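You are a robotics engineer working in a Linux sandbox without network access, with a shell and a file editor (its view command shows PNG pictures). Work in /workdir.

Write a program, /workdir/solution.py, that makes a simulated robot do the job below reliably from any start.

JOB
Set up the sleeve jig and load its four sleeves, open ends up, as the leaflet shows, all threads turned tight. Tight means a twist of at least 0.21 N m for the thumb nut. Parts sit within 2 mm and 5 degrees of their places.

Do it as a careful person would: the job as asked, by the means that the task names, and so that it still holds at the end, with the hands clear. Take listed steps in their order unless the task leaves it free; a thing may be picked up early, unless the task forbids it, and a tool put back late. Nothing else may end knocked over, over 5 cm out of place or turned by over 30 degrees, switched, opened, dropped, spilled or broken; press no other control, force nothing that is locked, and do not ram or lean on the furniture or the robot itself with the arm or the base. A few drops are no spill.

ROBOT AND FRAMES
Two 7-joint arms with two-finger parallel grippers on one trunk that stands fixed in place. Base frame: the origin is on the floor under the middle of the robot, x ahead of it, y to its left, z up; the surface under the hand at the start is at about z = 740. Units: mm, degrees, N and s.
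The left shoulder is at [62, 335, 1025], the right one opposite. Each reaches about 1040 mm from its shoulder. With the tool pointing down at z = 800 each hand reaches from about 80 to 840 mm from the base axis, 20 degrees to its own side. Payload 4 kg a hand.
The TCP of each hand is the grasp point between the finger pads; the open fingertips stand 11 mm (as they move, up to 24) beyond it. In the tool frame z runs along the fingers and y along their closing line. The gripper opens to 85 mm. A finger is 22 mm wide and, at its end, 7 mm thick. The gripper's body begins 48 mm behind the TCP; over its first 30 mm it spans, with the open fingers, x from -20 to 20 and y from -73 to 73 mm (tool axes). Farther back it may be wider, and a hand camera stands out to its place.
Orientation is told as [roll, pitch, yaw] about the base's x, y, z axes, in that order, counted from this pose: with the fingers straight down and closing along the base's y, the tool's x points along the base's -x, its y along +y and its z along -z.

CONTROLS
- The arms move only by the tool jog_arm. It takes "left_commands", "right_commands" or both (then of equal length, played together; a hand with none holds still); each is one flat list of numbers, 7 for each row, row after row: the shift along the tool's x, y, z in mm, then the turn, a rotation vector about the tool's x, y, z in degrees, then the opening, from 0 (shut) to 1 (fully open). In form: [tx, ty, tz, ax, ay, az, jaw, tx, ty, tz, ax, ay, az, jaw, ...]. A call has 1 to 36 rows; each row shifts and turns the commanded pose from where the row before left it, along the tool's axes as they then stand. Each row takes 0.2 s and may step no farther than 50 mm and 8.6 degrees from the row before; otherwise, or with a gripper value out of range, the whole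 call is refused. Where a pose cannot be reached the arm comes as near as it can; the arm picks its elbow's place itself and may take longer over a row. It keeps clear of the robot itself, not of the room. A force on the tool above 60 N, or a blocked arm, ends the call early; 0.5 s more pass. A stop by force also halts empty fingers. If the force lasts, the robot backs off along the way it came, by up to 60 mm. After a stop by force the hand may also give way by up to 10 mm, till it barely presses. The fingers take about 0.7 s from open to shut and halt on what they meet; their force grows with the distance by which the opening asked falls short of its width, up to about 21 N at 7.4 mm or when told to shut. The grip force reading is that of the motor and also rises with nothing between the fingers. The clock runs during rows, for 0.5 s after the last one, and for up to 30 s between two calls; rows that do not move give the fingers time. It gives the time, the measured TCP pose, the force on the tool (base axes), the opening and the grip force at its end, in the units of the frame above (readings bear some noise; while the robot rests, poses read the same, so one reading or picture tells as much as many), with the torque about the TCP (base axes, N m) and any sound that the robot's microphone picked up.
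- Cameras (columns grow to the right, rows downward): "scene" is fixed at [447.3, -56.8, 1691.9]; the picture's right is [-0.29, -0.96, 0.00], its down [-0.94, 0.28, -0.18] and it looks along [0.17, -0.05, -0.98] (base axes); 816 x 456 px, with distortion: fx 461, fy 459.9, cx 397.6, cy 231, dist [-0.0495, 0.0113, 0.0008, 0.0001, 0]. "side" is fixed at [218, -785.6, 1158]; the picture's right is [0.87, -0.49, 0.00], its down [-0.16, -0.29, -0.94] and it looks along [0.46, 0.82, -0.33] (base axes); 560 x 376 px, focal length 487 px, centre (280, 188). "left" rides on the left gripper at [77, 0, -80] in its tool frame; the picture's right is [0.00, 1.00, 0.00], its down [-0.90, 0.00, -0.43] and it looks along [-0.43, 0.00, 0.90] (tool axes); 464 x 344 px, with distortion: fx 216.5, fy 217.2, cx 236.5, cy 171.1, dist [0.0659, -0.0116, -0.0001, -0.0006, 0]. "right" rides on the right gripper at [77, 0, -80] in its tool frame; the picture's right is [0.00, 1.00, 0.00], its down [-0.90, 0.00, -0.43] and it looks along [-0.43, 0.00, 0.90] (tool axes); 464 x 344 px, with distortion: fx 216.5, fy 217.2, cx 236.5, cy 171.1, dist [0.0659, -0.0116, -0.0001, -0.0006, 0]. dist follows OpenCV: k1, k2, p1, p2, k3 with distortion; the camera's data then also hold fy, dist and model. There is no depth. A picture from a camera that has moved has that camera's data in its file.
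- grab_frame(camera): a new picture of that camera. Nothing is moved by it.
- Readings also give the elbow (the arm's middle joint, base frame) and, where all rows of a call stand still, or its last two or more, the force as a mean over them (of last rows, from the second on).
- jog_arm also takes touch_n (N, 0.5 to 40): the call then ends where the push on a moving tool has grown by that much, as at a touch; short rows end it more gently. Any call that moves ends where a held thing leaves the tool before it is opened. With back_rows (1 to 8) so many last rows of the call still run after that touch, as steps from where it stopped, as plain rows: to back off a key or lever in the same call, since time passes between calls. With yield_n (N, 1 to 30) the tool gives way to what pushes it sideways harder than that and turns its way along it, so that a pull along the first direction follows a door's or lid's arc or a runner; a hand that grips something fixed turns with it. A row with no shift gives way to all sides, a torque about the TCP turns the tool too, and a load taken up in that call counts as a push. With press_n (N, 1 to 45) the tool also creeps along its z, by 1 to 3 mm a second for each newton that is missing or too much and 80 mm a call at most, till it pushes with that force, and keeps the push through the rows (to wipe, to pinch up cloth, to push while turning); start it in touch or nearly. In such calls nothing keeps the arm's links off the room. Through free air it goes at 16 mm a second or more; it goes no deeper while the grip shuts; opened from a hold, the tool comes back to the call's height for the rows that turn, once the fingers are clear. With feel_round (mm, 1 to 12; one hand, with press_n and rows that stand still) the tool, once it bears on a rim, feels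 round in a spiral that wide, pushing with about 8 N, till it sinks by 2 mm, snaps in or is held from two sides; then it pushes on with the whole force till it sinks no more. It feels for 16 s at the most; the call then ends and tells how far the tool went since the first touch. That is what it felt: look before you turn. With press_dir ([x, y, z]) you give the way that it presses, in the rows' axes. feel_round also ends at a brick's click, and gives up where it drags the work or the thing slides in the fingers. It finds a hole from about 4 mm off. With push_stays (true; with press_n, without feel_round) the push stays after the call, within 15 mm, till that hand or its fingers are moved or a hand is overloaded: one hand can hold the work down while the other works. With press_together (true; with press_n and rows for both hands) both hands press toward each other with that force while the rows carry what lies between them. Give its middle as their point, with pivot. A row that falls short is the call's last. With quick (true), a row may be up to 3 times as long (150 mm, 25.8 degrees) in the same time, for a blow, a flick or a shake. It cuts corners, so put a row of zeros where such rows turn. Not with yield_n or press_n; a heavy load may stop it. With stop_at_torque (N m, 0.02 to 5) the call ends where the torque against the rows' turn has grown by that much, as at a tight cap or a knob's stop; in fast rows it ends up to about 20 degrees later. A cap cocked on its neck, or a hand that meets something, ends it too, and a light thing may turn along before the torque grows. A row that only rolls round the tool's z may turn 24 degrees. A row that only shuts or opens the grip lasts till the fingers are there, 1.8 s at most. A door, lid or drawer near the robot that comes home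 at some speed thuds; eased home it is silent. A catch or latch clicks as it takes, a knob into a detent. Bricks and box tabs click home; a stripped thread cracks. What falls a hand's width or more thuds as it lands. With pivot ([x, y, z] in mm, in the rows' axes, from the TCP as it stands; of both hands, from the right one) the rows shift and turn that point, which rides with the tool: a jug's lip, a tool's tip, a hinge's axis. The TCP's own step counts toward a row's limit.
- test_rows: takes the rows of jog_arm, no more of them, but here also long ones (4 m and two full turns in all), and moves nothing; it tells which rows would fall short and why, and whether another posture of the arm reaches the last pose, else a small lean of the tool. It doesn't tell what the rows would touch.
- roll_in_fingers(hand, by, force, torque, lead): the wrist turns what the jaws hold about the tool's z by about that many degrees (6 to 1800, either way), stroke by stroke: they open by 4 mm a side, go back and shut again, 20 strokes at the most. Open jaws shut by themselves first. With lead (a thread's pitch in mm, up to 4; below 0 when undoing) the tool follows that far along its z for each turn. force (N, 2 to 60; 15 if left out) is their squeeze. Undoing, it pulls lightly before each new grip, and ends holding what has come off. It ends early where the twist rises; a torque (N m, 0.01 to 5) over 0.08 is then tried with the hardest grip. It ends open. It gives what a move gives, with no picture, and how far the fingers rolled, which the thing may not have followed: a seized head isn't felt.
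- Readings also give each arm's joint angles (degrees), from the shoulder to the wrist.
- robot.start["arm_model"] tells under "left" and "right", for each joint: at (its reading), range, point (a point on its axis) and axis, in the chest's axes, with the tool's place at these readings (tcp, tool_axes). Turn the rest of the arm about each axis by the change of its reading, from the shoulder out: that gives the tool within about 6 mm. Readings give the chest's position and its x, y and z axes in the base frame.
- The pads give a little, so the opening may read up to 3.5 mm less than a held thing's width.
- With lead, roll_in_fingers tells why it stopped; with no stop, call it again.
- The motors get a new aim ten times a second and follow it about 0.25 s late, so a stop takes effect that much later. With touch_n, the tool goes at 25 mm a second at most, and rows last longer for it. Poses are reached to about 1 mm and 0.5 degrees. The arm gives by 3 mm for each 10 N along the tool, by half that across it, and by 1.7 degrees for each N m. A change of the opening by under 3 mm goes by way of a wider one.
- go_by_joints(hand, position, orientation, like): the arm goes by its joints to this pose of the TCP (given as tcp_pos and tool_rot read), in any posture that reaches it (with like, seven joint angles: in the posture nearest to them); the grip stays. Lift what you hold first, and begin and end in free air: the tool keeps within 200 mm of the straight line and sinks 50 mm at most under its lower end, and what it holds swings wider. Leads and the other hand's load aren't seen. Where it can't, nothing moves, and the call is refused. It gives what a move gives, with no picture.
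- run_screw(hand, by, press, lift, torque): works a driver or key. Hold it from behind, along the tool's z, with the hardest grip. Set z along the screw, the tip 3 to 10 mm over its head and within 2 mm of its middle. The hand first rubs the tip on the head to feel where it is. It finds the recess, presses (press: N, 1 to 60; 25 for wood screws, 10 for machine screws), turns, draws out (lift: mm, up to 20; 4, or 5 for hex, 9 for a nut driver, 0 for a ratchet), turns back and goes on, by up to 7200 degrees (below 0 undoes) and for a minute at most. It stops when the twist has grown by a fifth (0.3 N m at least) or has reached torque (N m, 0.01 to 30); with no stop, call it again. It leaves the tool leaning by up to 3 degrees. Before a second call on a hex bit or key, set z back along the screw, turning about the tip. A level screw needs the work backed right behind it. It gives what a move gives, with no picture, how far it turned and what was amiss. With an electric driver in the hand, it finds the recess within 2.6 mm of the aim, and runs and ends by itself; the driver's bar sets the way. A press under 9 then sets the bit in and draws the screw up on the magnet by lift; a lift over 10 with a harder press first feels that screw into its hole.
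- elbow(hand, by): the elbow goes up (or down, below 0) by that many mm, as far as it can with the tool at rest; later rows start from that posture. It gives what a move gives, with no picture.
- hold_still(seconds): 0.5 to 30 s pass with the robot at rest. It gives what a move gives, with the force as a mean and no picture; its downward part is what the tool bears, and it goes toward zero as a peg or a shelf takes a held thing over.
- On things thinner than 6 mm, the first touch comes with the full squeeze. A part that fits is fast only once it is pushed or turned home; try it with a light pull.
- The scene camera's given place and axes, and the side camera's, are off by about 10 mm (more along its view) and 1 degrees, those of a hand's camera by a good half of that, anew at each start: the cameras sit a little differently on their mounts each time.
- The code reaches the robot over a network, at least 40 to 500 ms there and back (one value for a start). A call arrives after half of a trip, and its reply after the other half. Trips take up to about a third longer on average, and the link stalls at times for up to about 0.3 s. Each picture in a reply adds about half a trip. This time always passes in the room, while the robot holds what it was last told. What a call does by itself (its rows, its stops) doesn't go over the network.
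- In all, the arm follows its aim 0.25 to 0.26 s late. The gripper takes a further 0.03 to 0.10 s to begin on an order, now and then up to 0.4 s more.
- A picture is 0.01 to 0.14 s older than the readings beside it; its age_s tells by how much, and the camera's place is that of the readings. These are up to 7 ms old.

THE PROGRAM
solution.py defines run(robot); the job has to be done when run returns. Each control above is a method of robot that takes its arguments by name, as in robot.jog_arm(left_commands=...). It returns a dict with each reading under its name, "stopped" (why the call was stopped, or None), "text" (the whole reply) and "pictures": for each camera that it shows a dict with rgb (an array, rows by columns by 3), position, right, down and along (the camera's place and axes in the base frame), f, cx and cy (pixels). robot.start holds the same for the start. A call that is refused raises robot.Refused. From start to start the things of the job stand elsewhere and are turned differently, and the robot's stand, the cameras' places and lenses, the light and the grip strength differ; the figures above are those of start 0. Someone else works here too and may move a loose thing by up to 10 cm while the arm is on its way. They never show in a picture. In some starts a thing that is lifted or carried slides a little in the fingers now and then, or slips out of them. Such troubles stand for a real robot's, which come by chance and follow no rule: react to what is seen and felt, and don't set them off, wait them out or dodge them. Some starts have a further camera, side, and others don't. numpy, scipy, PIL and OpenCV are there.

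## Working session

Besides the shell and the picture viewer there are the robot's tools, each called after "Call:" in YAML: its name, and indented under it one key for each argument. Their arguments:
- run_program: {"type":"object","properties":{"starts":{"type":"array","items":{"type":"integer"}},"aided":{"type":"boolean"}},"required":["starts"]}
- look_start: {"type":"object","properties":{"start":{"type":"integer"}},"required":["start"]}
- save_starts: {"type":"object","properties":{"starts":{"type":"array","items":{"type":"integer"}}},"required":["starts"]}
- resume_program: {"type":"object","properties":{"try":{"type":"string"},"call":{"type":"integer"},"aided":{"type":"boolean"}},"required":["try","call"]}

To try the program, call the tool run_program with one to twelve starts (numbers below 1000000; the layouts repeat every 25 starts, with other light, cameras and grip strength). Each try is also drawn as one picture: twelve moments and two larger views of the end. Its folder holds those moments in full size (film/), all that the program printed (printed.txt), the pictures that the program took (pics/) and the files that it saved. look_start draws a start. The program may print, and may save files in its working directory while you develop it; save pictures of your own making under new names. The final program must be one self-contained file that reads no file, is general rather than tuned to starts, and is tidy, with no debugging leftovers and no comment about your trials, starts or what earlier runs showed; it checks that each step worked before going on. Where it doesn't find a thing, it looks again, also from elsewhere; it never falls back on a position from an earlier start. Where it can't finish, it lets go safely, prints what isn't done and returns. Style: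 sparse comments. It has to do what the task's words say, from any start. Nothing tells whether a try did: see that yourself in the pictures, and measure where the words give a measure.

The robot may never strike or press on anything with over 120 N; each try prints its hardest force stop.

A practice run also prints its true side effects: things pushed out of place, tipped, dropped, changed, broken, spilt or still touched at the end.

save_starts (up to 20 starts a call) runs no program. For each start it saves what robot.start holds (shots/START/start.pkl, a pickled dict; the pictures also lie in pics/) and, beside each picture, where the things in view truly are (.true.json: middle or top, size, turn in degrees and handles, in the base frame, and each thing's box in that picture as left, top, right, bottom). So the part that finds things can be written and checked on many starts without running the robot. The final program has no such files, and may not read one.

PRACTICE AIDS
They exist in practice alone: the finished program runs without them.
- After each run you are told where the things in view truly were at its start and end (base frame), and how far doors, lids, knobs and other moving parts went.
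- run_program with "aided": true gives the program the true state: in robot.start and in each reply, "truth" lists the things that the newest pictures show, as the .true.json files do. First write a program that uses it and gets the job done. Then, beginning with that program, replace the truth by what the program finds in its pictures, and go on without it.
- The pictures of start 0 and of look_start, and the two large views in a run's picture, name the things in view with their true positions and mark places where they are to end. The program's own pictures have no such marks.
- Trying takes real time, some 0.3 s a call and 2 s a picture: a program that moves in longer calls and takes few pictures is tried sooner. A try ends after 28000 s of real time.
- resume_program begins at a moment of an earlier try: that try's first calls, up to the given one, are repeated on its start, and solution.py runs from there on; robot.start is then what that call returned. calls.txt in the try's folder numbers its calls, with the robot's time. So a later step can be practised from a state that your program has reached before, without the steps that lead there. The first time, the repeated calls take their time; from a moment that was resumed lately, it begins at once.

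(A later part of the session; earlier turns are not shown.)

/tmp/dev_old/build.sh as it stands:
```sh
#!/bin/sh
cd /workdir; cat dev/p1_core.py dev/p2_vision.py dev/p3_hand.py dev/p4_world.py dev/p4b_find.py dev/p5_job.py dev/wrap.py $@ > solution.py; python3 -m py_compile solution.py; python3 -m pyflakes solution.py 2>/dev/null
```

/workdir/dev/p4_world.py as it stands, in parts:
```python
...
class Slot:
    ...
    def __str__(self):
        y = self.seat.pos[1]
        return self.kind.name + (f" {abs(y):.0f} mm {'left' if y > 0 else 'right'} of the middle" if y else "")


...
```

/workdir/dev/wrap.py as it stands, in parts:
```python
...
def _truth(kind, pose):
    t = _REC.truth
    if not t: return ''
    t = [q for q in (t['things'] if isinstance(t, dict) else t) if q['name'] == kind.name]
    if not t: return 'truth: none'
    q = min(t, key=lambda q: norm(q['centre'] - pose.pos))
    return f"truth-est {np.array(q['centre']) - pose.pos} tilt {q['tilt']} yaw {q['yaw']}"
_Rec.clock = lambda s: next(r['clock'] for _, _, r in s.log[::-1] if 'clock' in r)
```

```bash
cd /workdir; grep -v "kept\|hole\|noticed" runs/012_start58/printed.txt | cut -c1-170 | sed 's/np.float64//g; s/ of the middle//; s/truth-est/T/' | sed -n '4,118p'
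```

```text
[24 63] bridge [752.8 -85.3 754.1] [  2.2 -40.5   5.7] 0.68
[24 63] ----- blue nest 74 mm left
[24 63] grip plan left [662.3  60.6 779. ] 0.0 [  0. -10.   0.] (22.0, 40) -56.88 slant 10.0
[26 96] examined blue nest [665.2  61.3 753.1] [-0. -0.  1.] 0.92 1.0 T [-1.2  1.7 -0.1] tilt 0 yaw 175.0
[33 110] held blue nest [ 0.2 -1.2  0.1] [-0.1 -0.2  0. ] 0.83 T [-0.3  1.9 -0.5] tilt 0 yaw 160.0 jig [ 0.3 -0.3 -0. ] -0.14 0.84
[36 115] gap 9.94 [-0.4  0.3  0.3]
[37 117] gap 0.04 [-5.6  0.9  5.5]
[40 121] seated? blue nest 74 mm left [-0.   0.1  0.9] 0.8 1.0 T [-0.   1.1 -0.8] tilt 0 yaw 160.0
[40 121] ----- red nest 30 mm left
[40 121] grip plan left [574.7 169.7 779.1] 0.0 [  0. -10.   0.] (22.0, 40) -89.09 slant 10.0
[42 127] examined red nest [577.  169.8 753.1] [-0.  0.  1.] 0.87 0.75 T [ 0.   1.2 -0.1] tilt 0 yaw -76.0
[49 142] held red nest [-0.5 -0.8 -0.3] [-0.1  0.1  0. ] 0.48 T [ 0.   0.6 -0.1] tilt 0 yaw -106.0 jig [ 0.3 -0.3  0. ] -0.15 0.81
[54 149] gap 0.49 [-0.2 -1.1  0.9]
[57 153] seated? red nest 30 mm left [0.  0.1 0.7] 0.76 1.0 T [ 0.   1.1 -0.6] tilt 0 yaw -107.0
[57 153] ----- blue nest 30 mm right
[57 153] grip plan right [518.6 -73.2 777.5] -45.0 [-0.  0.  0.] (22.0, 40) -12.36 slant 0.0
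[60 163] examined blue nest [518.5 -72.8 753.1] [-0.  0.  1.] 0.81 0.99 T [-0.5  0.8 -0.1] tilt 0 yaw 46.0
[68 177] held blue nest [-0.1 -0.1 -0.1] [-0.1 -0.   0. ] 0.73 T [-0.6  0.9  0.1] tilt 0 yaw 31.0 jig [0.3 0.1 0. ] -0.14 0.78
[70 182] gap 0.33 [-0.3  0.   1.9]
[73 185] seated? blue nest 30 mm right [0.2 0.1 0. ] 0.62 1.0 T [ 0.1  0.5 -0.2] tilt 0 yaw 31.0
[73 185] ----- red nest 74 mm right
[73 185] grip plan right [453.3  -5.4 777.5] -30.0 [-0.  0.  0.] (22.0, 40) -46.35 slant 0.0
[75 189] examined red nest [453.3  -6.1 753.1] [-0.  0.  1.] 0.86 0.72 T [-0.3  1.1 -0.1] tilt 0 yaw 70.0
[83 205] held red nest [-0.2 -0.3 -0.1] [-0.1 -0.   0. ] 0.72 T [-0.3  0.9 -0.7] tilt 0 yaw 40.0 jig [ 0.2 -0.3  0. ] -0.14 0.84
[88 212] gap 0.34 [ 0.2 -0.6  1.1]
[91 216] seated? red nest 74 mm right [ 0.4  0.2 -0.3] 0.68 1.0 T [-0.   0.4  0.2] tilt 0 yaw 40.0
[91 216] ----- guide bridge
[91 216] grip plan right [ 754.6 -110.3  766.7] -84.06 [ 0.6 -5.   0. ] ((30.220911675480124), 48) 208.41 slant 35.56
[93 220] examined guide bridge [752.8 -84.7 754.2] [-0.7 -0.1  0.8] 0.81 1.0 T [ 0.2  0.7 -0.2] tilt 42 yaw -84.0
[101 232] set aside 30 [491.  -30.3 740.1] -90.23 [ 0.1  5.3 -0. ]
[102 240] *** DROPPED guide bridge near [539.6 -65.8 896.4]
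guide bridge: dropped on purpose
[102 240] ----- guide bridge
[106 247] bridge [530.1 -39.8 745.3] [-0.1  2.5 -2.5] 0.7
[106 247] grip plan right [530.7 -39.8 764.7] 87.51 [ 0.   2.5 -0. ] ((30.000000000000227), 48) -1.94 slant 0.0
[108 263] examined guide bridge [529.6 -39.5 745.7] [0. 0. 1.] 0.9 1.0 T [ 0.4  0.5 -0.7] tilt 180 yaw -92.0
[115 277] held guide bridge [-0.  -0.1 -0. ] [ 0.   0.  -0.4] 0.75 T [ 0.   0.4 -0.5] tilt 178 yaw -90.0 jig [ 0.2  0.2 -0. ] -0.08 0.91
[118 283] gap 0.88 [-0.1  0.6  0.4]
[121 286] seated? guide bridge [0.1 0.4 1.3] 0.72 1.0 T [ 0.1  1.2 -1.4] tilt 180 yaw -90.0
[121 286] ----- thumb nut 128 mm left
[121 286] grip plan right [524.1 206.8 767. ] 120.0 [ 8.7  5.  -0. ] (28.0, 46) 68.78 slant 10.0
[123 295] examined thumb nut [522.2 210.5 748.1] [-0.  0.  1.] 0.72 1.0 T [-0.2  0.5 -0.1] tilt 0 yaw -117.0
[128 303] set aside 0 [491.   -2.3 740.1] 104.99 [ 9.7  2.7 -0. ]
[132 314] ----- thumb nut 128 mm left
[132 314] grip plan right [491.   -2.3 765.4] 105.0 [ 0. -0.  0.] (28.0, 46) -31.44 slant 0.0
[134 318] examined thumb nut [491.8  -3.1 748.1] [0. 0. 1.] 0.76 0.53 T [ 0.2  0.1 -0.1] tilt 0 yaw -132.0
[142 332] held thumb nut [-0. -0. -0.] [0.  0.5 0. ] 0.82 T [-0.6  0.2 -0.2] tilt 0 yaw -147.0 jig [ 0.1  0.4 -0. ] -0.09 0.98
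[147 339] gap 5.8 [-2.6 -1.3  0.2]
[150 342] ----- thumb nut 128 mm right
[150 342] grip plan right [ 828.3 -194.3  767.8] 150.0 [-10.  -17.3   0. ] (28.0, 46) 202.24 slant 20.0
[152 348] examined thumb nut [ 834.3 -196.   748.1] [-0.  0.  1.] 0.8 0.85 T [ 0.7  0.  -0.1] tilt 0 yaw -103.0
[157 356] set aside 0 [491.   -2.3 740.1] -179.99 [ -0.  -20.1   0. ]
[158 362] *** DROPPED thumb nut near [ 762.5 -157.9  862.3]
thumb nut 128 mm right: dropped on purpose
[160 366] ----- thumb nut 128 mm right
[176 404] inspected thumb nut [ 275.4 -778.6  748.6] [ 275.4 -778.6  748.6] [0. 0. 1.] 0.0 T [379.6 736.6  84.4] tilt 0 yaw -147.0
[182 418] inspected thumb nut [ 278.3 -849.5  748. ] [ 278.3 -849.5  748. ] [0. 0. 1.] 0.0 T [376.7 807.5  85. ] tilt 0 yaw -147.0
[192 447] inspected thumb nut [ 622.7 -112.5  792.7] [ 631.5 -139.9  780.8] [-0.6 -0.5 -0.6] 0.05 T [23.5 97.9 52.2] tilt 0 yaw -147.0
[203 478] inspected thumb nut [ 686.8 -228.6  792.7] [ 687.3 -191.7  731.5] [0.2 0.6 0.8] 0.04 T [-32.3 149.7 101.5] tilt 0 yaw -147.0
[209 497] inspected thumb nut [ 598.7 -658.4  808.3] [ 622.3 -686.3  781.2] [-0.5  0.5 -0.7] 0.03 T [ 32.7 644.3  51.8] tilt 0 yaw -147.0
[223 539] inspected thumb nut [ 595.9 -169.6  748.5] [ 595.9 -169.6  748.5] [0. 0. 1.] 0.0 T [ 59.1 127.6  84.5] tilt 0 yaw -147.0
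thumb nut 128 mm right: no thumb nut was found
[228 554] ----- aluminium sleeve 74 mm left
[228 554] grip plan right [ 687.  -375.5  817.9] -75.0 [ 0.  0. -0.] (8.0, 26) 77.51 slant 0.0
[231 564] examined aluminium sleeve [ 687.  -375.5  778.6] [0. 0. 1.] 0.65 0.98 T [ 0.   0.5 -0.6] tilt 0 yaw 90.0
[238 578] held aluminium sleeve [-0.5 -0.2 -0.3] [ 0.   0.4 -0. ] 0.55 T [-0.2  0.6  0.2] tilt 0 yaw 120.0 jig [-0.3  0.3  0. ] -0.11 0.89
[244 589] gap 0.56 [-0.3 -0.5  0. ]
[247 592] seated? aluminium sleeve 74 mm left [-0.2 -0.1 -0.7] 0.3 0.96 T [ 0.3 -0.3  0.5] tilt 0 yaw 120.0
[251 604] seated? aluminium sleeve 74 mm left [-0.1  0.   1.8] 0.54 0.87 T [ 0.2 -0.4 -1.9] tilt 0 yaw 120.0
[251 604] ----- copper sleeve 30 mm left
[251 604] grip plan right [ 643.  -375.4  817.9] 75.0 [ 0.  0. -0.] (8.0, 26) 64.36 slant 0.0
[253 609] examined copper sleeve [ 643.  -375.1  778.6] [0. 0. 1.] 0.65 0.67 T [-0.   0.1 -0.6] tilt 0 yaw 90.0
[262 626] held copper sleeve [-0. -0. -0.] [ 0.1 -0.7  0. ] 0.84 T [-0.4 -0.6 -0.2] tilt 0 yaw 105.0 jig [ 0.3  0.3 -0. ] -0.11 0.99
[265 633] gap 0.51 [1.1 0.1 1.6]
[268 636] seated? copper sleeve 30 mm left [-0.   0.   0.5] 0.43 0.78 T [-0.8  1.6 -0.7] tilt 0 yaw 105.0
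[268 636] ----- aluminium sleeve 30 mm right
[268 636] grip plan right [ 642.9 -415.4  817.9] 60.0 [ 0.  0. -0.] (8.0, 26) 76.5 slant 0.0
[270 640] examined aluminium sleeve [ 642.9 -415.5  778.6] [-0. -0.  1.] 0.53 0.85 T [ 0.1  0.5 -0.6] tilt 0 yaw 90.0
[276 654] *** DROPPED aluminium sleeve near [ 572.3 -207.8  905. ]
aluminium sleeve 30 mm right: dropped on purpose
[276 654] ----- aluminium sleeve 30 mm right
[278 661] grip plan right [ 643.  -375.4  817.9] -90.0 [ 0.  0. -0.] (8.0, 26) 62.42 slant 0.0
[280 664] examined aluminium sleeve [ 642.8 -375.4  778.6] [ 0. -0.  1.] 0.07 0.89 T [-75.8 199.4 -34.6] tilt 90 yaw -166.0
aluminium sleeve 30 mm right: the aluminium sleeve is not as it was seen
[280 664] ----- aluminium sleeve 30 mm right
[282 666] grip plan right [ 687.  -375.5  817.9] -90.0 [ 0.  0. -0.] (8.0, 26) 62.47 slant 0.0
[284 668] examined aluminium sleeve [ 686.9 -375.5  778.6] [0. 0. 1.] 0.08 1.0 T [-119.9  199.5  -34.6] tilt 90 yaw -166.0
aluminium sleeve 30 mm right: the aluminium sleeve is not as it was seen
[284 668] ----- aluminium sleeve 30 mm right
[288 672] inspected aluminium sleeve [1095.6 -626.2  743.7] [1095.6 -626.2  743.7] [0. 0. 1.] 0.0 T [-440.6  529.2   69.3] tilt 0 yaw 120.0
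[296 697] inspected aluminium sleeve [ 569.  -186.8  743. ] [ 566.7 -177.   741.9] [-0.2  1.   0. ] 0.42 T [0.3 1.  2.1] tilt 90 yaw -166.0
[296 697] ends [(-0.03259727601423152), (0.11543689668178558)]
[298 702] ends [(0.2062072449794975), (0.11543689668178558)]
[301 713] ends [(0.2062072449794975), (0.07727908578822051)]
[301 713] rests [ 564.9 -176.9  744.1] [-0.2  1.   0. ] T [ 2.1  0.9 -0.1] tilt 90 yaw -166.0
[301 713] grip plan right [ 556.9 -145.3  765.8] -75.86 [-40.7 -10.3   0. ] (8.0, 26) 114.14 slant 48.0
[304 724] examined aluminium sleeve [ 566.2 -176.7  744.1] [-0.2  1.   0. ] 0.84 0.97 T [ 0.8  0.7 -0.1] tilt 90 yaw -166.0
[310 740] held aluminium sleeve [-3.2  0.   1.6] [ 0. -2.  0.] 0.71 T [1.5 0.9 3.1] tilt 1 yaw 65.0 jig [ 0.6 -0.2  0. ] -0.1 0.99
aluminium sleeve 30 mm right: the aluminium sleeve has slid too far in the fingers
[312 742] set aside 0 [491.   -2.3 740.1] -89.92 [50.5 -0.1  0. ]
[313 745] *** DROPPED aluminium sleeve near [ 587.4 -150.1  887.2]
dropped on purpose
[315 748] ----- aluminium sleeve 30 mm right
[325 770] inspected aluminium sleeve [256.7 -84.6 742.7] [229.7 -76.  670.4] [-0.1  0.5 -0.9] 0.03 T [273.3 -54.   73.6] tilt 90 yaw 90.0
[331 785] inspected aluminium sleeve [ 505.8 -130.6  744. ] [ 502.9 -130.5  742.1] [ 1. -0.  0.] 0.3 T [0.1 0.5 1.9] tilt 90 yaw 90.0
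[331 785] ends [(0.2088187038898468), (0.11236007511615753)]
[333 794] ends [(0.22015825073268766), (0.11236007511615753)]
[335 801] ends [(0.22015825073268766), (0.2286751251118758)]
[335 801] rests [ 502.9 -130.5  742.1] [-1.  0. -0.] T [0.1 0.5 1.9] tilt 90 yaw 90.0
[335 801] grip plan right [ 502.8 -130.5  756. ] -90.36 [-0.  -0.4  0. ] (65.0, 83) 462.59 slant 90.0
[337 808] examined aluminium sleeve [ 502.8 -129.   742.1] [-1.  0. -0.] 0.83 0.56 T [ 0.2 -1.   1.9] tilt 90 yaw 90.0
[345 820] set aside 90 [491.   -2.3 740.1] -109.97 [ 0.  0. -0.]
[346 824] *** DROPPED aluminium sleeve near [493.1 -24.1 784.2]
aluminium sleeve 30 mm right: dropped on purpose
[348 828] ----- aluminium sleeve 30 mm right
```

```bash
cd /workdir; grep -v "kept\|noticed" runs/012_start41/printed.txt | cut -c1-170 | sed -E 's/np.float64//g; s/ of the middle//; s/truth-est/T/; s/([0-9]\.[0-9]{2})[0-9]+/\1/g' | sed -n '8,178p'
```

```text
[24 60] bridge [796.5 -69.1 758.4] [ 0.3 -1.5  7.7] 0.62
[24 60] ----- blue nest 74 mm left
[24 60] grip plan left [663.2 168.1 777.6] 15.0 [ 0. -0.  0.] (22.0, 40) -68.61 slant 0.0
[26 93] examined blue nest [663.2 168.3 753.1] [-0. -0.  1.] 0.71 0.94 T [ 0.8 -0.3 -0.1] tilt 0 yaw 129.0
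[31 104] *** DROPPED blue nest near [592.4  45.9 836.1]
blue nest 74 mm left: dropped on purpose
[33 107] ----- blue nest 74 mm left
[41 129] inspected blue nest [484.1  15.3 748. ] [488.9  14.9 752.8] [-0. -0. -1.] 0.54 T [1.1 0.1 0.2] tilt 180 yaw 93.0
[41 129] ends [None, (-0.05)]
[41 129] ends [None, (-0.05)]
[41 129] ends [None, (-0.05)]
[41 129] rests [489.1  15.2 753.2] [-0. -0. -1.] T [ 0.9 -0.2 -0.2] tilt 180 yaw 93.0
[41 129] grip plan left [740.  142.1 777.5] -75.0 [ 0.  0. -0.] (22.0, 40) -60.52 slant 0.0
[43 137] examined blue nest [739.6 143.  753.1] [0. 0. 1.] 0.82 0.96 T [ 1.4 -0.  -0.1] tilt 0 yaw 116.0
blue nest 74 mm left: the blue nest slipped out of the fingers
[49 147] ----- blue nest 74 mm left
[57 167] inspected blue nest [717.  139.9 747.3] [716.  139.2 751.2] [-1.  -0.1  0. ] 0.46 T [ 1.  -0.2 -0.2] tilt 90 yaw 96.0
[57 167] ends [(0.13), (-0.03)]
[60 180] ends [(0.57), (-0.03)]
[60 180] ends [(0.57), (-0.03)]
[60 180] rests [716.  139.4 751.2] [-1.  -0.1 -0. ] T [ 1.  -0.4 -0.2] tilt 90 yaw 96.0
[60 180] grip plan right [691.8 139.5 769.2] -165.47 [ -3.7 -55.3   0. ] (22.0, 40) 113.32 slant 36.0
[63 195] examined blue nest [716.7 139.3 751.1] [-1.  -0.1  0. ] 0.67 1.0 T [ 0.3 -0.3 -0.1] tilt 90 yaw 96.0
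[68 202] set aside 0 [ 433.9 -125.3  740.2] 149.97 [17.9 31.2 -0. ]
[72 218] ----- blue nest 74 mm left
[72 218] grip plan right [ 433.9 -125.3  777.6] 165.0 [-0. -0.  0.] (22.0, 40) 17.6 slant 0.0
[74 226] examined blue nest [ 432.  -124.4  753.1] [ 0. -0.  1.] 0.86 0.94 T [ 1.  -0.6 -0.1] tilt 0 yaw 64.0
[79 239] *** DROPPED blue nest near [632.8  -7.8 836.3]
blue nest 74 mm left: dropped on purpose
[81 242] ----- blue nest 74 mm left
solution.py:337: RuntimeWarning: invalid value encountered in scalar divide
  return self.at(self.colours[colour], pixels)[seen].sum() / max(seen.sum(), 0.3 * len(points))
[82 242] seated? blue nest 74 mm left [  0.2   0.  -12.4] 0.29 nan T [-40.4 -25.2  24.3] tilt 0 yaw 63.0
[86 254] seated? blue nest 74 mm left [-0.  -0.  -9.7] 0.13 0.0 T [-40.2 -25.2  21.5] tilt 0 yaw 63.0
blue nest 74 mm left: the blue nest is not seated
[88 257] ----- blue nest 74 mm left
[96 278] inspected blue nest [611.3 -25.1 793.1] [613.2 -20.6 798.3] [0. 0. 1.] 0.5 T [ 0.8 -0.4 -0.3] tilt 0 yaw 63.0
[96 278] ends [(1.07), None]
[96 278] ends [(1.07), None]
[96 278] ends [(1.07), None]
[96 278] rests [613.4 -20.2 798.2] [0. 0. 1.] T [ 0.6 -0.8 -0.2] tilt 0 yaw 63.0
[96 278] grip plan right [613.4 -20.2 822.6] 105.0 [-0.  0.  0.] (22.0, 40) -614.51 slant 0.0
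[98 284] examined blue nest [613.2 -20.  798.1] [-0. -0.  1.] 0.79 0.83 T [ 0.8 -1.  -0.1] tilt 0 yaw 63.0
[105 295] held blue nest [ 0.1 -0.   0.1] [-0.  -0.1 -0. ] 0.81 T [ 0.1 -0.7  0. ] tilt 0 yaw 63.0 jig [ 0.6  0.3 -0. ] -0.12 0.78
[111 303] gap 9.12 [-0.1  0.2 -1.2]
[112 305] gap -0.38 [-2.5 -0.8  5.5]
[115 308] seated? blue nest 74 mm left [ 0.5  0.1 -0.6] 0.82 0.97 T [ 0.3 -0.3  0.4] tilt 0 yaw 63.0
[115 308] ----- red nest 30 mm left
[115 308] grip plan right [481.3  61.1 777.6] 120.0 [ 0.  0. -0.] (22.0, 40) -37.02 slant 0.0
[117 312] examined red nest [481.1  61.4 753.1] [ 0. -0.  1.] 0.75 0.72 T [ 0.9 -0.4 -0.1] tilt 0 yaw -105.0
[123 324] held red nest [-0.  0. -0.] [ 0.1 -0.1 -0. ] 0.74 T [ 0.4 -1.  -0. ] tilt 1 yaw -121.0 jig [ 0.5  0.4 -0. ] -0.14 0.83
[126 329] gap -0.04 [ 1.1 -0.1  0.3]
[129 332] seated? red nest 30 mm left [ 0.2  0.1 -0. ] 0.82 0.92 T [ 0.7 -0.2 -0.2] tilt 0 yaw -121.0
[129 332] ----- blue nest 30 mm right
[129 332] grip plan right [489.1   0.8 766.9] 90.0 [42.  0. -0.] (22.0, 40) 336.1 slant 138.0
[131 342] examined blue nest [490.2  15.7 753.1] [-0.  0. -1.] 0.82 0.82 T [-0.2 -0.7 -0.1] tilt 180 yaw 93.0
[136 349] set aside 90 [ 433.9 -125.3  740.2] 140.03 [-30.8 -36.7   0. ]
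[140 363] ----- blue nest 30 mm right
[140 363] grip plan right [ 454.1 -142.3  764.3] -40.0 [34.7 41.4 -0. ] (22.0, 40) 126.98 slant 36.0
[143 375] examined blue nest [ 437.1 -121.   751.1] [ 0.7 -0.7  0. ] 0.67 1.0 T [ 0.9 -1.  -0.1] tilt 90 yaw -130.0
[150 391] held blue nest [-0.2  0.  -0.1] [ 0.1  0.4 -0.1] 0.51 T [-0.5 -0.3  0.2] tilt 3 yaw -49.0 jig [ 0.5 -0.1  0. ] -0.13 0.7
[152 394] gap 0.43 [0.8 1.1 1.3]
[155 398] seated? blue nest 30 mm right [ 0.  -0.  -0.1] 0.66 1.0 T [ 1.  -0.2 -0.1] tilt 0 yaw -49.0
[155 398] ----- red nest 74 mm right
[155 398] grip plan right [558.9 -51.1 777.5] -30.0 [ 0.  0. -0.] (22.0, 40) -4.06 slant 0.0
[157 402] examined red nest [559.1 -51.4 753.1] [-0.  0.  1.] 0.77 0.75 T [-0.1 -0.6 -0.1] tilt 0 yaw 93.0
[164 414] held red nest [-0.2 -0.2 -0.1] [-0.   0.1  0. ] 0.53 T [0.1 0.5 0.3] tilt 0 yaw 78.0 jig [ 0.5 -0.2  0. ] -0.13 0.77
[170 422] gap 0.16 [ 0.2 -0.5  0.8]
[173 425] seated? red nest 74 mm right [0.2 0.2 1.2] 0.61 1.0 T [ 1.  -0.4 -1.3] tilt 0 yaw 78.0
[173 425] ----- guide bridge
[173 425] grip plan right [794.4 -72.  783.2] -81.11 [13.7 -9.6  0. ] ((31.28), 49) 196.36 slant 15.57
[175 429] examined guide bridge [796.6 -68.8 759.4] [-0. -0.  1.] 0.72 1.0 T [ 0.4 -0.2 -0.4] tilt 0 yaw -83.0
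[181 439] set aside 0 [ 433.7 -237.3  740.2] -88.83 [12.3 -9.9  0. ]
guide bridge: the guide bridge slipped out of the fingers
[185 455] ----- guide bridge
[189 463] bridge [ 448.1 -234.4  746.3] [-0.7  2.4  2.1] 0.68
[189 463] grip plan right [ 448.7 -234.2  764.2] 92.06 [-0.8  2.4  0. ] ((30.00), 48) 91.48 slant 0.0
[191 478] examined guide bridge [ 448.3 -236.3  746.4] [0. 0. 1.] 0.78 1.0 T [ 0.7  0.3 -1.4] tilt 0 yaw -88.0
[198 492] held guide bridge [0.3 0.4 0.2] [ 0.   0.1 -0. ] 0.65 T [-0.   0.1 -1.6] tilt 3 yaw -90.0 jig [ 0.6  0.2 -0. ] -0.14 0.89
[201 497] gap 1.39 [-0.4 -0.6  1.3]
[204 500] seated? guide bridge [0.9 0.2 0.7] 0.78 1.0 T [ 1.1 -0.4 -0.8] tilt 0 yaw -90.0
[204 500] ----- thumb nut 128 mm left
[204 500] grip plan left [467.7 128.9 765.5] 45.0 [-0. -0.  0.] (28.0, 46) -25.02 slant 0.0
[207 513] examined thumb nut [467.  129.1 748.1] [-0. -0.  1.] 0.79 1.0 T [ 1.  -1.1 -0.1] tilt 0 yaw -65.0
[212 524] *** DROPPED thumb nut near [529.4 105.2 864.9]
thumb nut 128 mm left: dropped on purpose
[214 527] ----- thumb nut 128 mm left
[222 546] inspected thumb nut [439.1 149.2 748.9] [438.  150.7 743.3] [ 0. -0.  1.] 0.56 T [ 1.  -0.7  4.7] tilt 180 yaw 167.0
[222 546] rests [438.  150.7 743.3] [ 0. -0.  1.] T [ 1.  -0.7  4.7] tilt 180 yaw 167.0
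[222 546] grip plan left [498.8 -28.3 765.5] -120.0 [ 0.  0. -0.] (28.0, 46) 7.7 slant 0.0
[224 578] examined thumb nut [498.1 -28.3 748.2] [0. 0. 1.] 0.78 1.0 T [ 0.9 -0.7 -0.2] tilt 0 yaw 101.0
[231 591] held thumb nut [ 0.  -0.4  0. ] [-0.1  0.4  0. ] 0.48 T [ 0.  -0.3 -0.5] tilt 0 yaw 132.0 jig [-0.1  0.3 -0. ] -0.13 0.43
[234 596] gap 7.12 [-0.2 -0.4  0.3]
[237 599] ----- thumb nut 128 mm right
[237 599] grip plan left [439.3 148.5 762.7] 120.8 [-6.2 -3.7  0. ] (28.0, 46) 169.64 slant 10.0
[239 634] examined thumb nut [438.2 150.9 743.2] [ 0. -0.  1.] 0.51 0.97 T [ 0.8 -0.9  4.8] tilt 180 yaw 167.0
[244 642] set aside 0 [490.2 -13.4 740.2] 105.0 [-9.2 -2.5  0. ]
[248 651] ----- thumb nut 128 mm right
[248 651] grip plan right [490.2 -13.4 765.5] -30.0 [-0.  0.  0.] (28.0, 46) 18.55 slant 0.0
[251 660] examined thumb nut [489.  -13.  748.2] [-0.  0.  1.] 0.41 1.0 
[257 672] *** DROPPED thumb nut near [522.2 -50.5 866.1]
thumb nut 128 mm right: dropped on purpose
[259 675] ----- thumb nut 128 mm right
[267 692] inspected thumb nut [489.3 -73.  748.3] [490.3 -72.2 748.1] [-0. -0.  1.] 0.62 T [ 0.7  0.2 -0.1] tilt 0 yaw 136.0
[267 692] rests [490.4 -72.2 748.2] [-0. -0.  1.] T [ 0.6  0.2 -0.2] tilt 0 yaw 136.0
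[267 692] grip plan right [490.4 -72.2 765.5] -180.0 [ 0. -0.  0.] (28.0, 46) 19.49 slant 0.0
[269 697] examined thumb nut [490.1 -71.9 748.2] [0. 0. 1.] 0.67 1.0 T [ 0.9 -0.1 -0.2] tilt 0 yaw 136.0
[275 709] held thumb nut [0.3 0.1 0.2] [ 0.   0.3 -0. ] 0.84 T [ 0.5 -0.8 -0.1] tilt 0 yaw 47.0 jig [0.2 0.1 0. ] -0.13 0.68
[277 713] gap 5.97 [-0.2 -0.2  1.2]
[280 716] ----- aluminium sleeve 74 mm left
[280 716] grip plan right [ 686.2 -274.8  817.8] 90.0 [ 0.  0. -0.] (8.0, 26) 62.98 slant 0.0
[282 718] examined aluminium sleeve [ 686.4 -274.8  778.6] [0. 0. 1.] 0.5 0.88 T [ 0.6 -0.2 -0.6] tilt 0 yaw 90.0
[288 731] held aluminium sleeve [-0.1  0.5 -0. ] [-0.1 -0.1 -0. ] 0.44 T [ 0.4 -0.1  0.4] tilt 0 yaw 96.0 jig [0.1 0.4 0. ] -0.13 0.96
[290 737] gap -0.17 [ 0.2 -0.6  0.3]
[293 740] seated? aluminium sleeve 74 mm left [ 0.2  0.1 -0.5] 0.36 0.96 T [0.6 0.7 0.3] tilt 0 yaw 96.0
[293 740] ----- copper sleeve 30 mm left
[293 740] grip plan right [ 642.2 -274.7  817.8] 90.0 [ 0.  0. -0.] (8.0, 26) 64.67 slant 0.0
[295 744] examined copper sleeve [ 642.4 -274.8  778.6] [ 0. -0.  1.] 0.42 0.64 T [ 0.6 -0.2 -0.6] tilt 0 yaw 90.0
[301 755] *** DROPPED copper sleeve near [ 635.6 -250.9  905.5]
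copper sleeve 30 mm left: dropped on purpose
[301 755] ----- copper sleeve 30 mm left
[303 761] hole aluminium sleeve 0.51 0.0
[303 761] hole aluminium sleeve 0.35 0.0
[303 761] hole copper sleeve 0.39 0.6
[303 761] hole aluminium sleeve 0.23 0.0
[311 778] inspected copper sleeve [ 639.9 -283.8  769. ] [ 637.8 -265.9  799.2] [-0. -0.  1.] 0.33 T [ 0.2 -0.1 -1.2] tilt 0 yaw 90.0
[311 778] ends [(0.42), None]
[313 788] ends [(0.60), None]
[313 788] ends [(0.60), None]
[313 788] rests [ 637.9 -265.7  798.7] [-0.  0.  1.] T [ 0.1 -0.3 -0.7] tilt 0 yaw 90.0
[313 788] grip plan right [ 637.9 -265.7  837.9] -60.0 [-0. -0.  0.] (8.0, 26) 59.48 slant 0.0
[315 792] examined copper sleeve [ 638.1 -267.2  798.7] [ 0. -0.  1.] 0.76 0.51 T [-0.1  1.2 -0.7] tilt 0 yaw 90.0
[321 806] *** DROPPED copper sleeve near [611.7 -39.9 904.8]
copper sleeve 30 mm left: dropped on purpose
[321 806] ----- copper sleeve 30 mm left
[324 809] seated? copper sleeve 30 mm left [-0.1 -0.2 -5.8] 0.33 0.14 T [-88.   -3.  -63.4] tilt 90 yaw 146.0
[328 819] seated? copper sleeve 30 mm left [-0.1 -0.1 15. ] 0.09 0.0 T [-88.   -3.1 -84.2] tilt 90 yaw 146.0
copper sleeve 30 mm left: the copper sleeve is not seated
[328 819] ----- copper sleeve 30 mm left
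[330 826] hole aluminium sleeve 0.55 0.0
[330 826] hole aluminium sleeve 0.16 0.0
[330 826] hole copper sleeve 0.45 0.53
[330 826] hole aluminium sleeve 0.2 0.0
[338 846] inspected copper sleeve [566.4 -41.4 743.3] [565.9 -42.4 742.6] [ 0.5  0.8 -0. ] 0.22 T [ 0.1 -0.6  1.4] tilt 90 yaw 146.0
[338 846] ends [(0.37), (0.31)]
[338 846] ends [(0.37), (0.31)]
[340 850] ends [(0.37), (0.37)]
[340 850] rests [566.  -42.7 744.2] [0.6 0.8 0. ] T [ 0.  -0.3 -0.2] tilt 90 yaw 146.0
[340 850] grip plan right [ 686.2 -314.8  817.8] 75.0 [ 0.  0. -0.] (8.0, 26) 76.3 slant 0.0
[342 857] examined copper sleeve [ 686.1 -314.9  778.6] [-0. -0.  1.] 0.48 0.47 T [ 0.9 -0.1 -0.6] tilt 0 yaw 90.0
[348 869] held copper sleeve [-0.4 -0.2 -0.3] [0.2 0.1 0. ] 0.43 T [-0.4 -0.7  0.1] tilt 0 yaw 120.0 jig [ 0.4  0.2 -0. ] -0.15 0.91
[350 875] gap 0.26 [ 0.2  0.3 -0.2]
[353 878] seated? copper sleeve 30 mm left [-0.1  0.1  2.5] 0.28 0.67 T [ 1.  -1.3 -2.7] tilt 0 yaw 120.0
[357 888] seated? copper sleeve 30 mm left [ 0.  -0.1  0.1] 0.59 0.82 T [ 0.9 -1.1 -0.2] tilt 0 yaw 120.0
[357 888] ----- aluminium sleeve 30 mm right
[357 888] grip plan right [ 642.2 -314.7  817.8] -90.0 [ 0.  0. -0.] (8.0, 26) 76.5 slant 0.0
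[359 892] examined aluminium sleeve [ 642.4 -314.9  778.6] [ 0. -0.  1.] 0.62 0.99 T [ 0.6 -0.1 -0.6] tilt 0 yaw 90.0
[365 904] *** DROPPED aluminium sleeve near [ 620.2 -250.4  905.3]
aluminium sleeve 30 mm right: dropped on purpose
[365 904] ----- aluminium sleeve 30 mm right
[367 906] hole aluminium sleeve 0.18 0.0
[367 906] hole aluminium sleeve 0.16 0.0
[367 906] hole aluminium sleeve 0.24 0.0
[367 906] hole aluminium sleeve 0.23 0.0
[377 931] inspected aluminium sleeve [ 606.9 -267.   743.2] [ 626.2 -287.1  778.8] [0.  0.4 0.9] 0.04 T [ 1.8 21.1 19.2] tilt 0 yaw 94.0
[383 949] inspected aluminium sleeve [568.8 -30.3 742.8] [611.7 -10.3 791.5] [ 0.2 -0.8  0.5] 0.07 T [43.3 15.3 21.5] tilt 0 yaw 96.0
[391 972] inspected aluminium sleeve [269.3 -45.  743.7] [246.2  10.3 730.8] [ 0.1 -0.5  0.9] 0.04 T [408.8  -5.3  82.2] tilt 0 yaw 96.0
[397 992] inspected aluminium sleeve [ 632.1 -396.6  744. ] [ 646.4 -454.5  757.1] [-1. -0. -0.] 0.08 T [-18.4 188.5  40.9] tilt 0 yaw 94.0
[407 1015] inspected aluminium sleeve [ 258.1 -466.   742.9] [ 258.1 -466.   742.9] [0. 0. 1.] 0.0 T [369.9 200.   55.1] tilt 0 yaw 94.0
[413 1030] inspected aluminium sleeve [ 669.6 -234.2  743.6] [ 662.5 -261.1  763.3] [ 0.9 -0.1 -0.4] 0.04 T [-34.5  -4.9  34.7] tilt 0 yaw 94.0
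[421 1054] inspected aluminium sleeve [ 583.6 -310.9  743.6] [ 626.1 -299.7  766. ] [ 0.6 -0.   0.8] 0.05 T [20.9 65.7 -2. ] tilt 104 yaw -9.0
```

```bash
cd /workdir; ls; ls dev runs; wc -l dev/*.py; cat dev/build.sh; cat dev/p1_core.py
```

```text
__pycache__
dev
pics
runs
shots
solution.py
start0
dev:
base.py
build.sh
collect.py
exp1.py
inject.py
mont.py
off.py
p1_core.py
p2_vision.py
p3_hand.py
p4_world.py
p4b_find.py
p4c_round.py
p5_job.py
vis.py
wrap.py

runs:
003_start8
004_start0
005_start0
006_start0
007_start1
007_start10
007_start14
007_start8
008_start0
008_start1
009_start22
009_start4
010_start5
010_start8
011_start16
011_start33
012_start41
012_start58
   46 dev/base.py
   32 dev/collect.py
   45 dev/exp1.py
   40 dev/inject.py
   11 dev/mont.py
   41 dev/off.py
  131 dev/p1_core.py
  371 dev/p2_vision.py
  190 dev/p3_hand.py
  208 dev/p4_world.py
   84 dev/p4b_find.py
   84 dev/p4c_round.py
  571 dev/p5_job.py
   45 dev/vis.py
   43 dev/wrap.py
 1942 total
#!/bin/sh
cd /workdir; cat dev/p1_core.py dev/p2_vision.py dev/p3_hand.py dev/p4_world.py dev/p4b_find.py dev/p4c_round.py dev/p5_job.py dev/wrap.py $@ > solution.py; python3 -m py_compile solution.py; python3 -m pyflakes solution.py 2>/dev/null
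"""Sets up the sleeve jig: nests, guide bridge, thumb nuts, then the four sleeves."""
import contextlib
import copy
import functools
import itertools

import cv2
import numpy as np
from scipy.ndimage import map_coordinates
from scipy.optimize import least_squares, minimize
from scipy.spatial.transform import Rotation

X, Y, Z = np.eye(3)
TOOL_DOWN = np.diag([-1.0, 1.0, -1.0])
UPPER_ARM, FOREARM, WRIST_TO_TCP = 420.8, 314.4, 309.5
REACH = 716.0
SURFACE = 740.0
MAX_LEAN = 56.0


class Setback(Exception):
    """A step did not work; looking again may mend it."""


@contextlib.contextmanager
def reported():
    try:
        yield
    except Setback as setback:
        print(setback)


def norm(v):
    return np.linalg.norm(v, axis=-1)


def cross(a, b):
    return np.array([a[1] * b[2] - a[2] * b[1], a[2] * b[0] - a[0] * b[2], a[0] * b[1] - a[1] * b[0]], float)


def unit(v):
    return v / np.maximum(norm(v), 1e-9)[..., None]


def flat(v):
    return np.asarray(v, float) * [1, 1, 0]


def turn(degrees):
    return cv2.Rodrigues(np.radians(np.asarray(degrees, float)))[0]


def turn_of(matrix):
    return Rotation.from_matrix(matrix).as_rotvec(degrees=True)


def angle(a, b):
    return np.degrees(np.arctan2(norm(cross(a, b)), np.dot(a, b)))


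def swing(a, b):
    """The smallest rotation that takes direction a to direction b, as a vector."""
    return unit(cross(a, b)) * angle(a, b)


def bearing(v):
    return np.degrees(np.arctan2(v[1], v[0]))


def heading(degrees):
    return turn(degrees * Z)[:, 0]


def frame_along(axis, yaw=0.0):
    return (turn(swing(Z, axis)) if axis[2] > -0.999 else turn(180 * X)) @ turn(yaw * Z)


def grid(*axes):
    return np.stack(np.meshgrid(*axes, indexing="ij"), -1).reshape(-1, len(axes)).astype(float)


def steps(half, step):
    n = int(round(half / step))
    return np.arange(-n, n + 1) * float(step)


class Pose:
    def __init__(self, pos, rot=np.eye(3)):
        self.pos, self.rot = np.array(pos, float), np.array(rot, float)

    def __call__(self, points):
        return np.asarray(points, float) @ self.rot.T + self.pos

    def __matmul__(self, other):
        return Pose(self(other.pos), self.rot @ other.rot)

    def __add__(self, shift):
        return Pose(self.pos + shift, self.rot)

    def local(self, points):
        return (np.asarray(points, float) - self.pos) @ self.rot

    def inverse(self):
        return Pose(-self.pos @ self.rot, self.rot.T)

    def nudged(self, twist, axes=np.eye(3)):
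        return Pose(self.pos + axes @ twist[:3], turn(axes @ twist[3:]) @ self.rot)

    def turned(self, degrees):
        return Pose(self.pos, self.rot @ turn(degrees))

    def levelled(self):
        return Pose(self.pos, turn(bearing(self.rot[:, 0]) * Z))

    @property
    def axis(self):
        return self.rot[:, 2]


def tool_rot(yaw, lean=np.zeros(3)):
    return turn(lean) @ turn(yaw * Z) @ TOOL_DOWN


def yaw_and_lean(rot):
    lean = swing(-Z, rot[:, 2])
    return bearing(-(turn(-lean) @ rot)[:, 0]), lean


def tip_length(opening):
    """How far the fingertips stand beyond the TCP."""
    return np.interp(opening, [0, 22, 43, 64, 85], [24.0, 23.4, 21.4, 17.4, 11.0])
```

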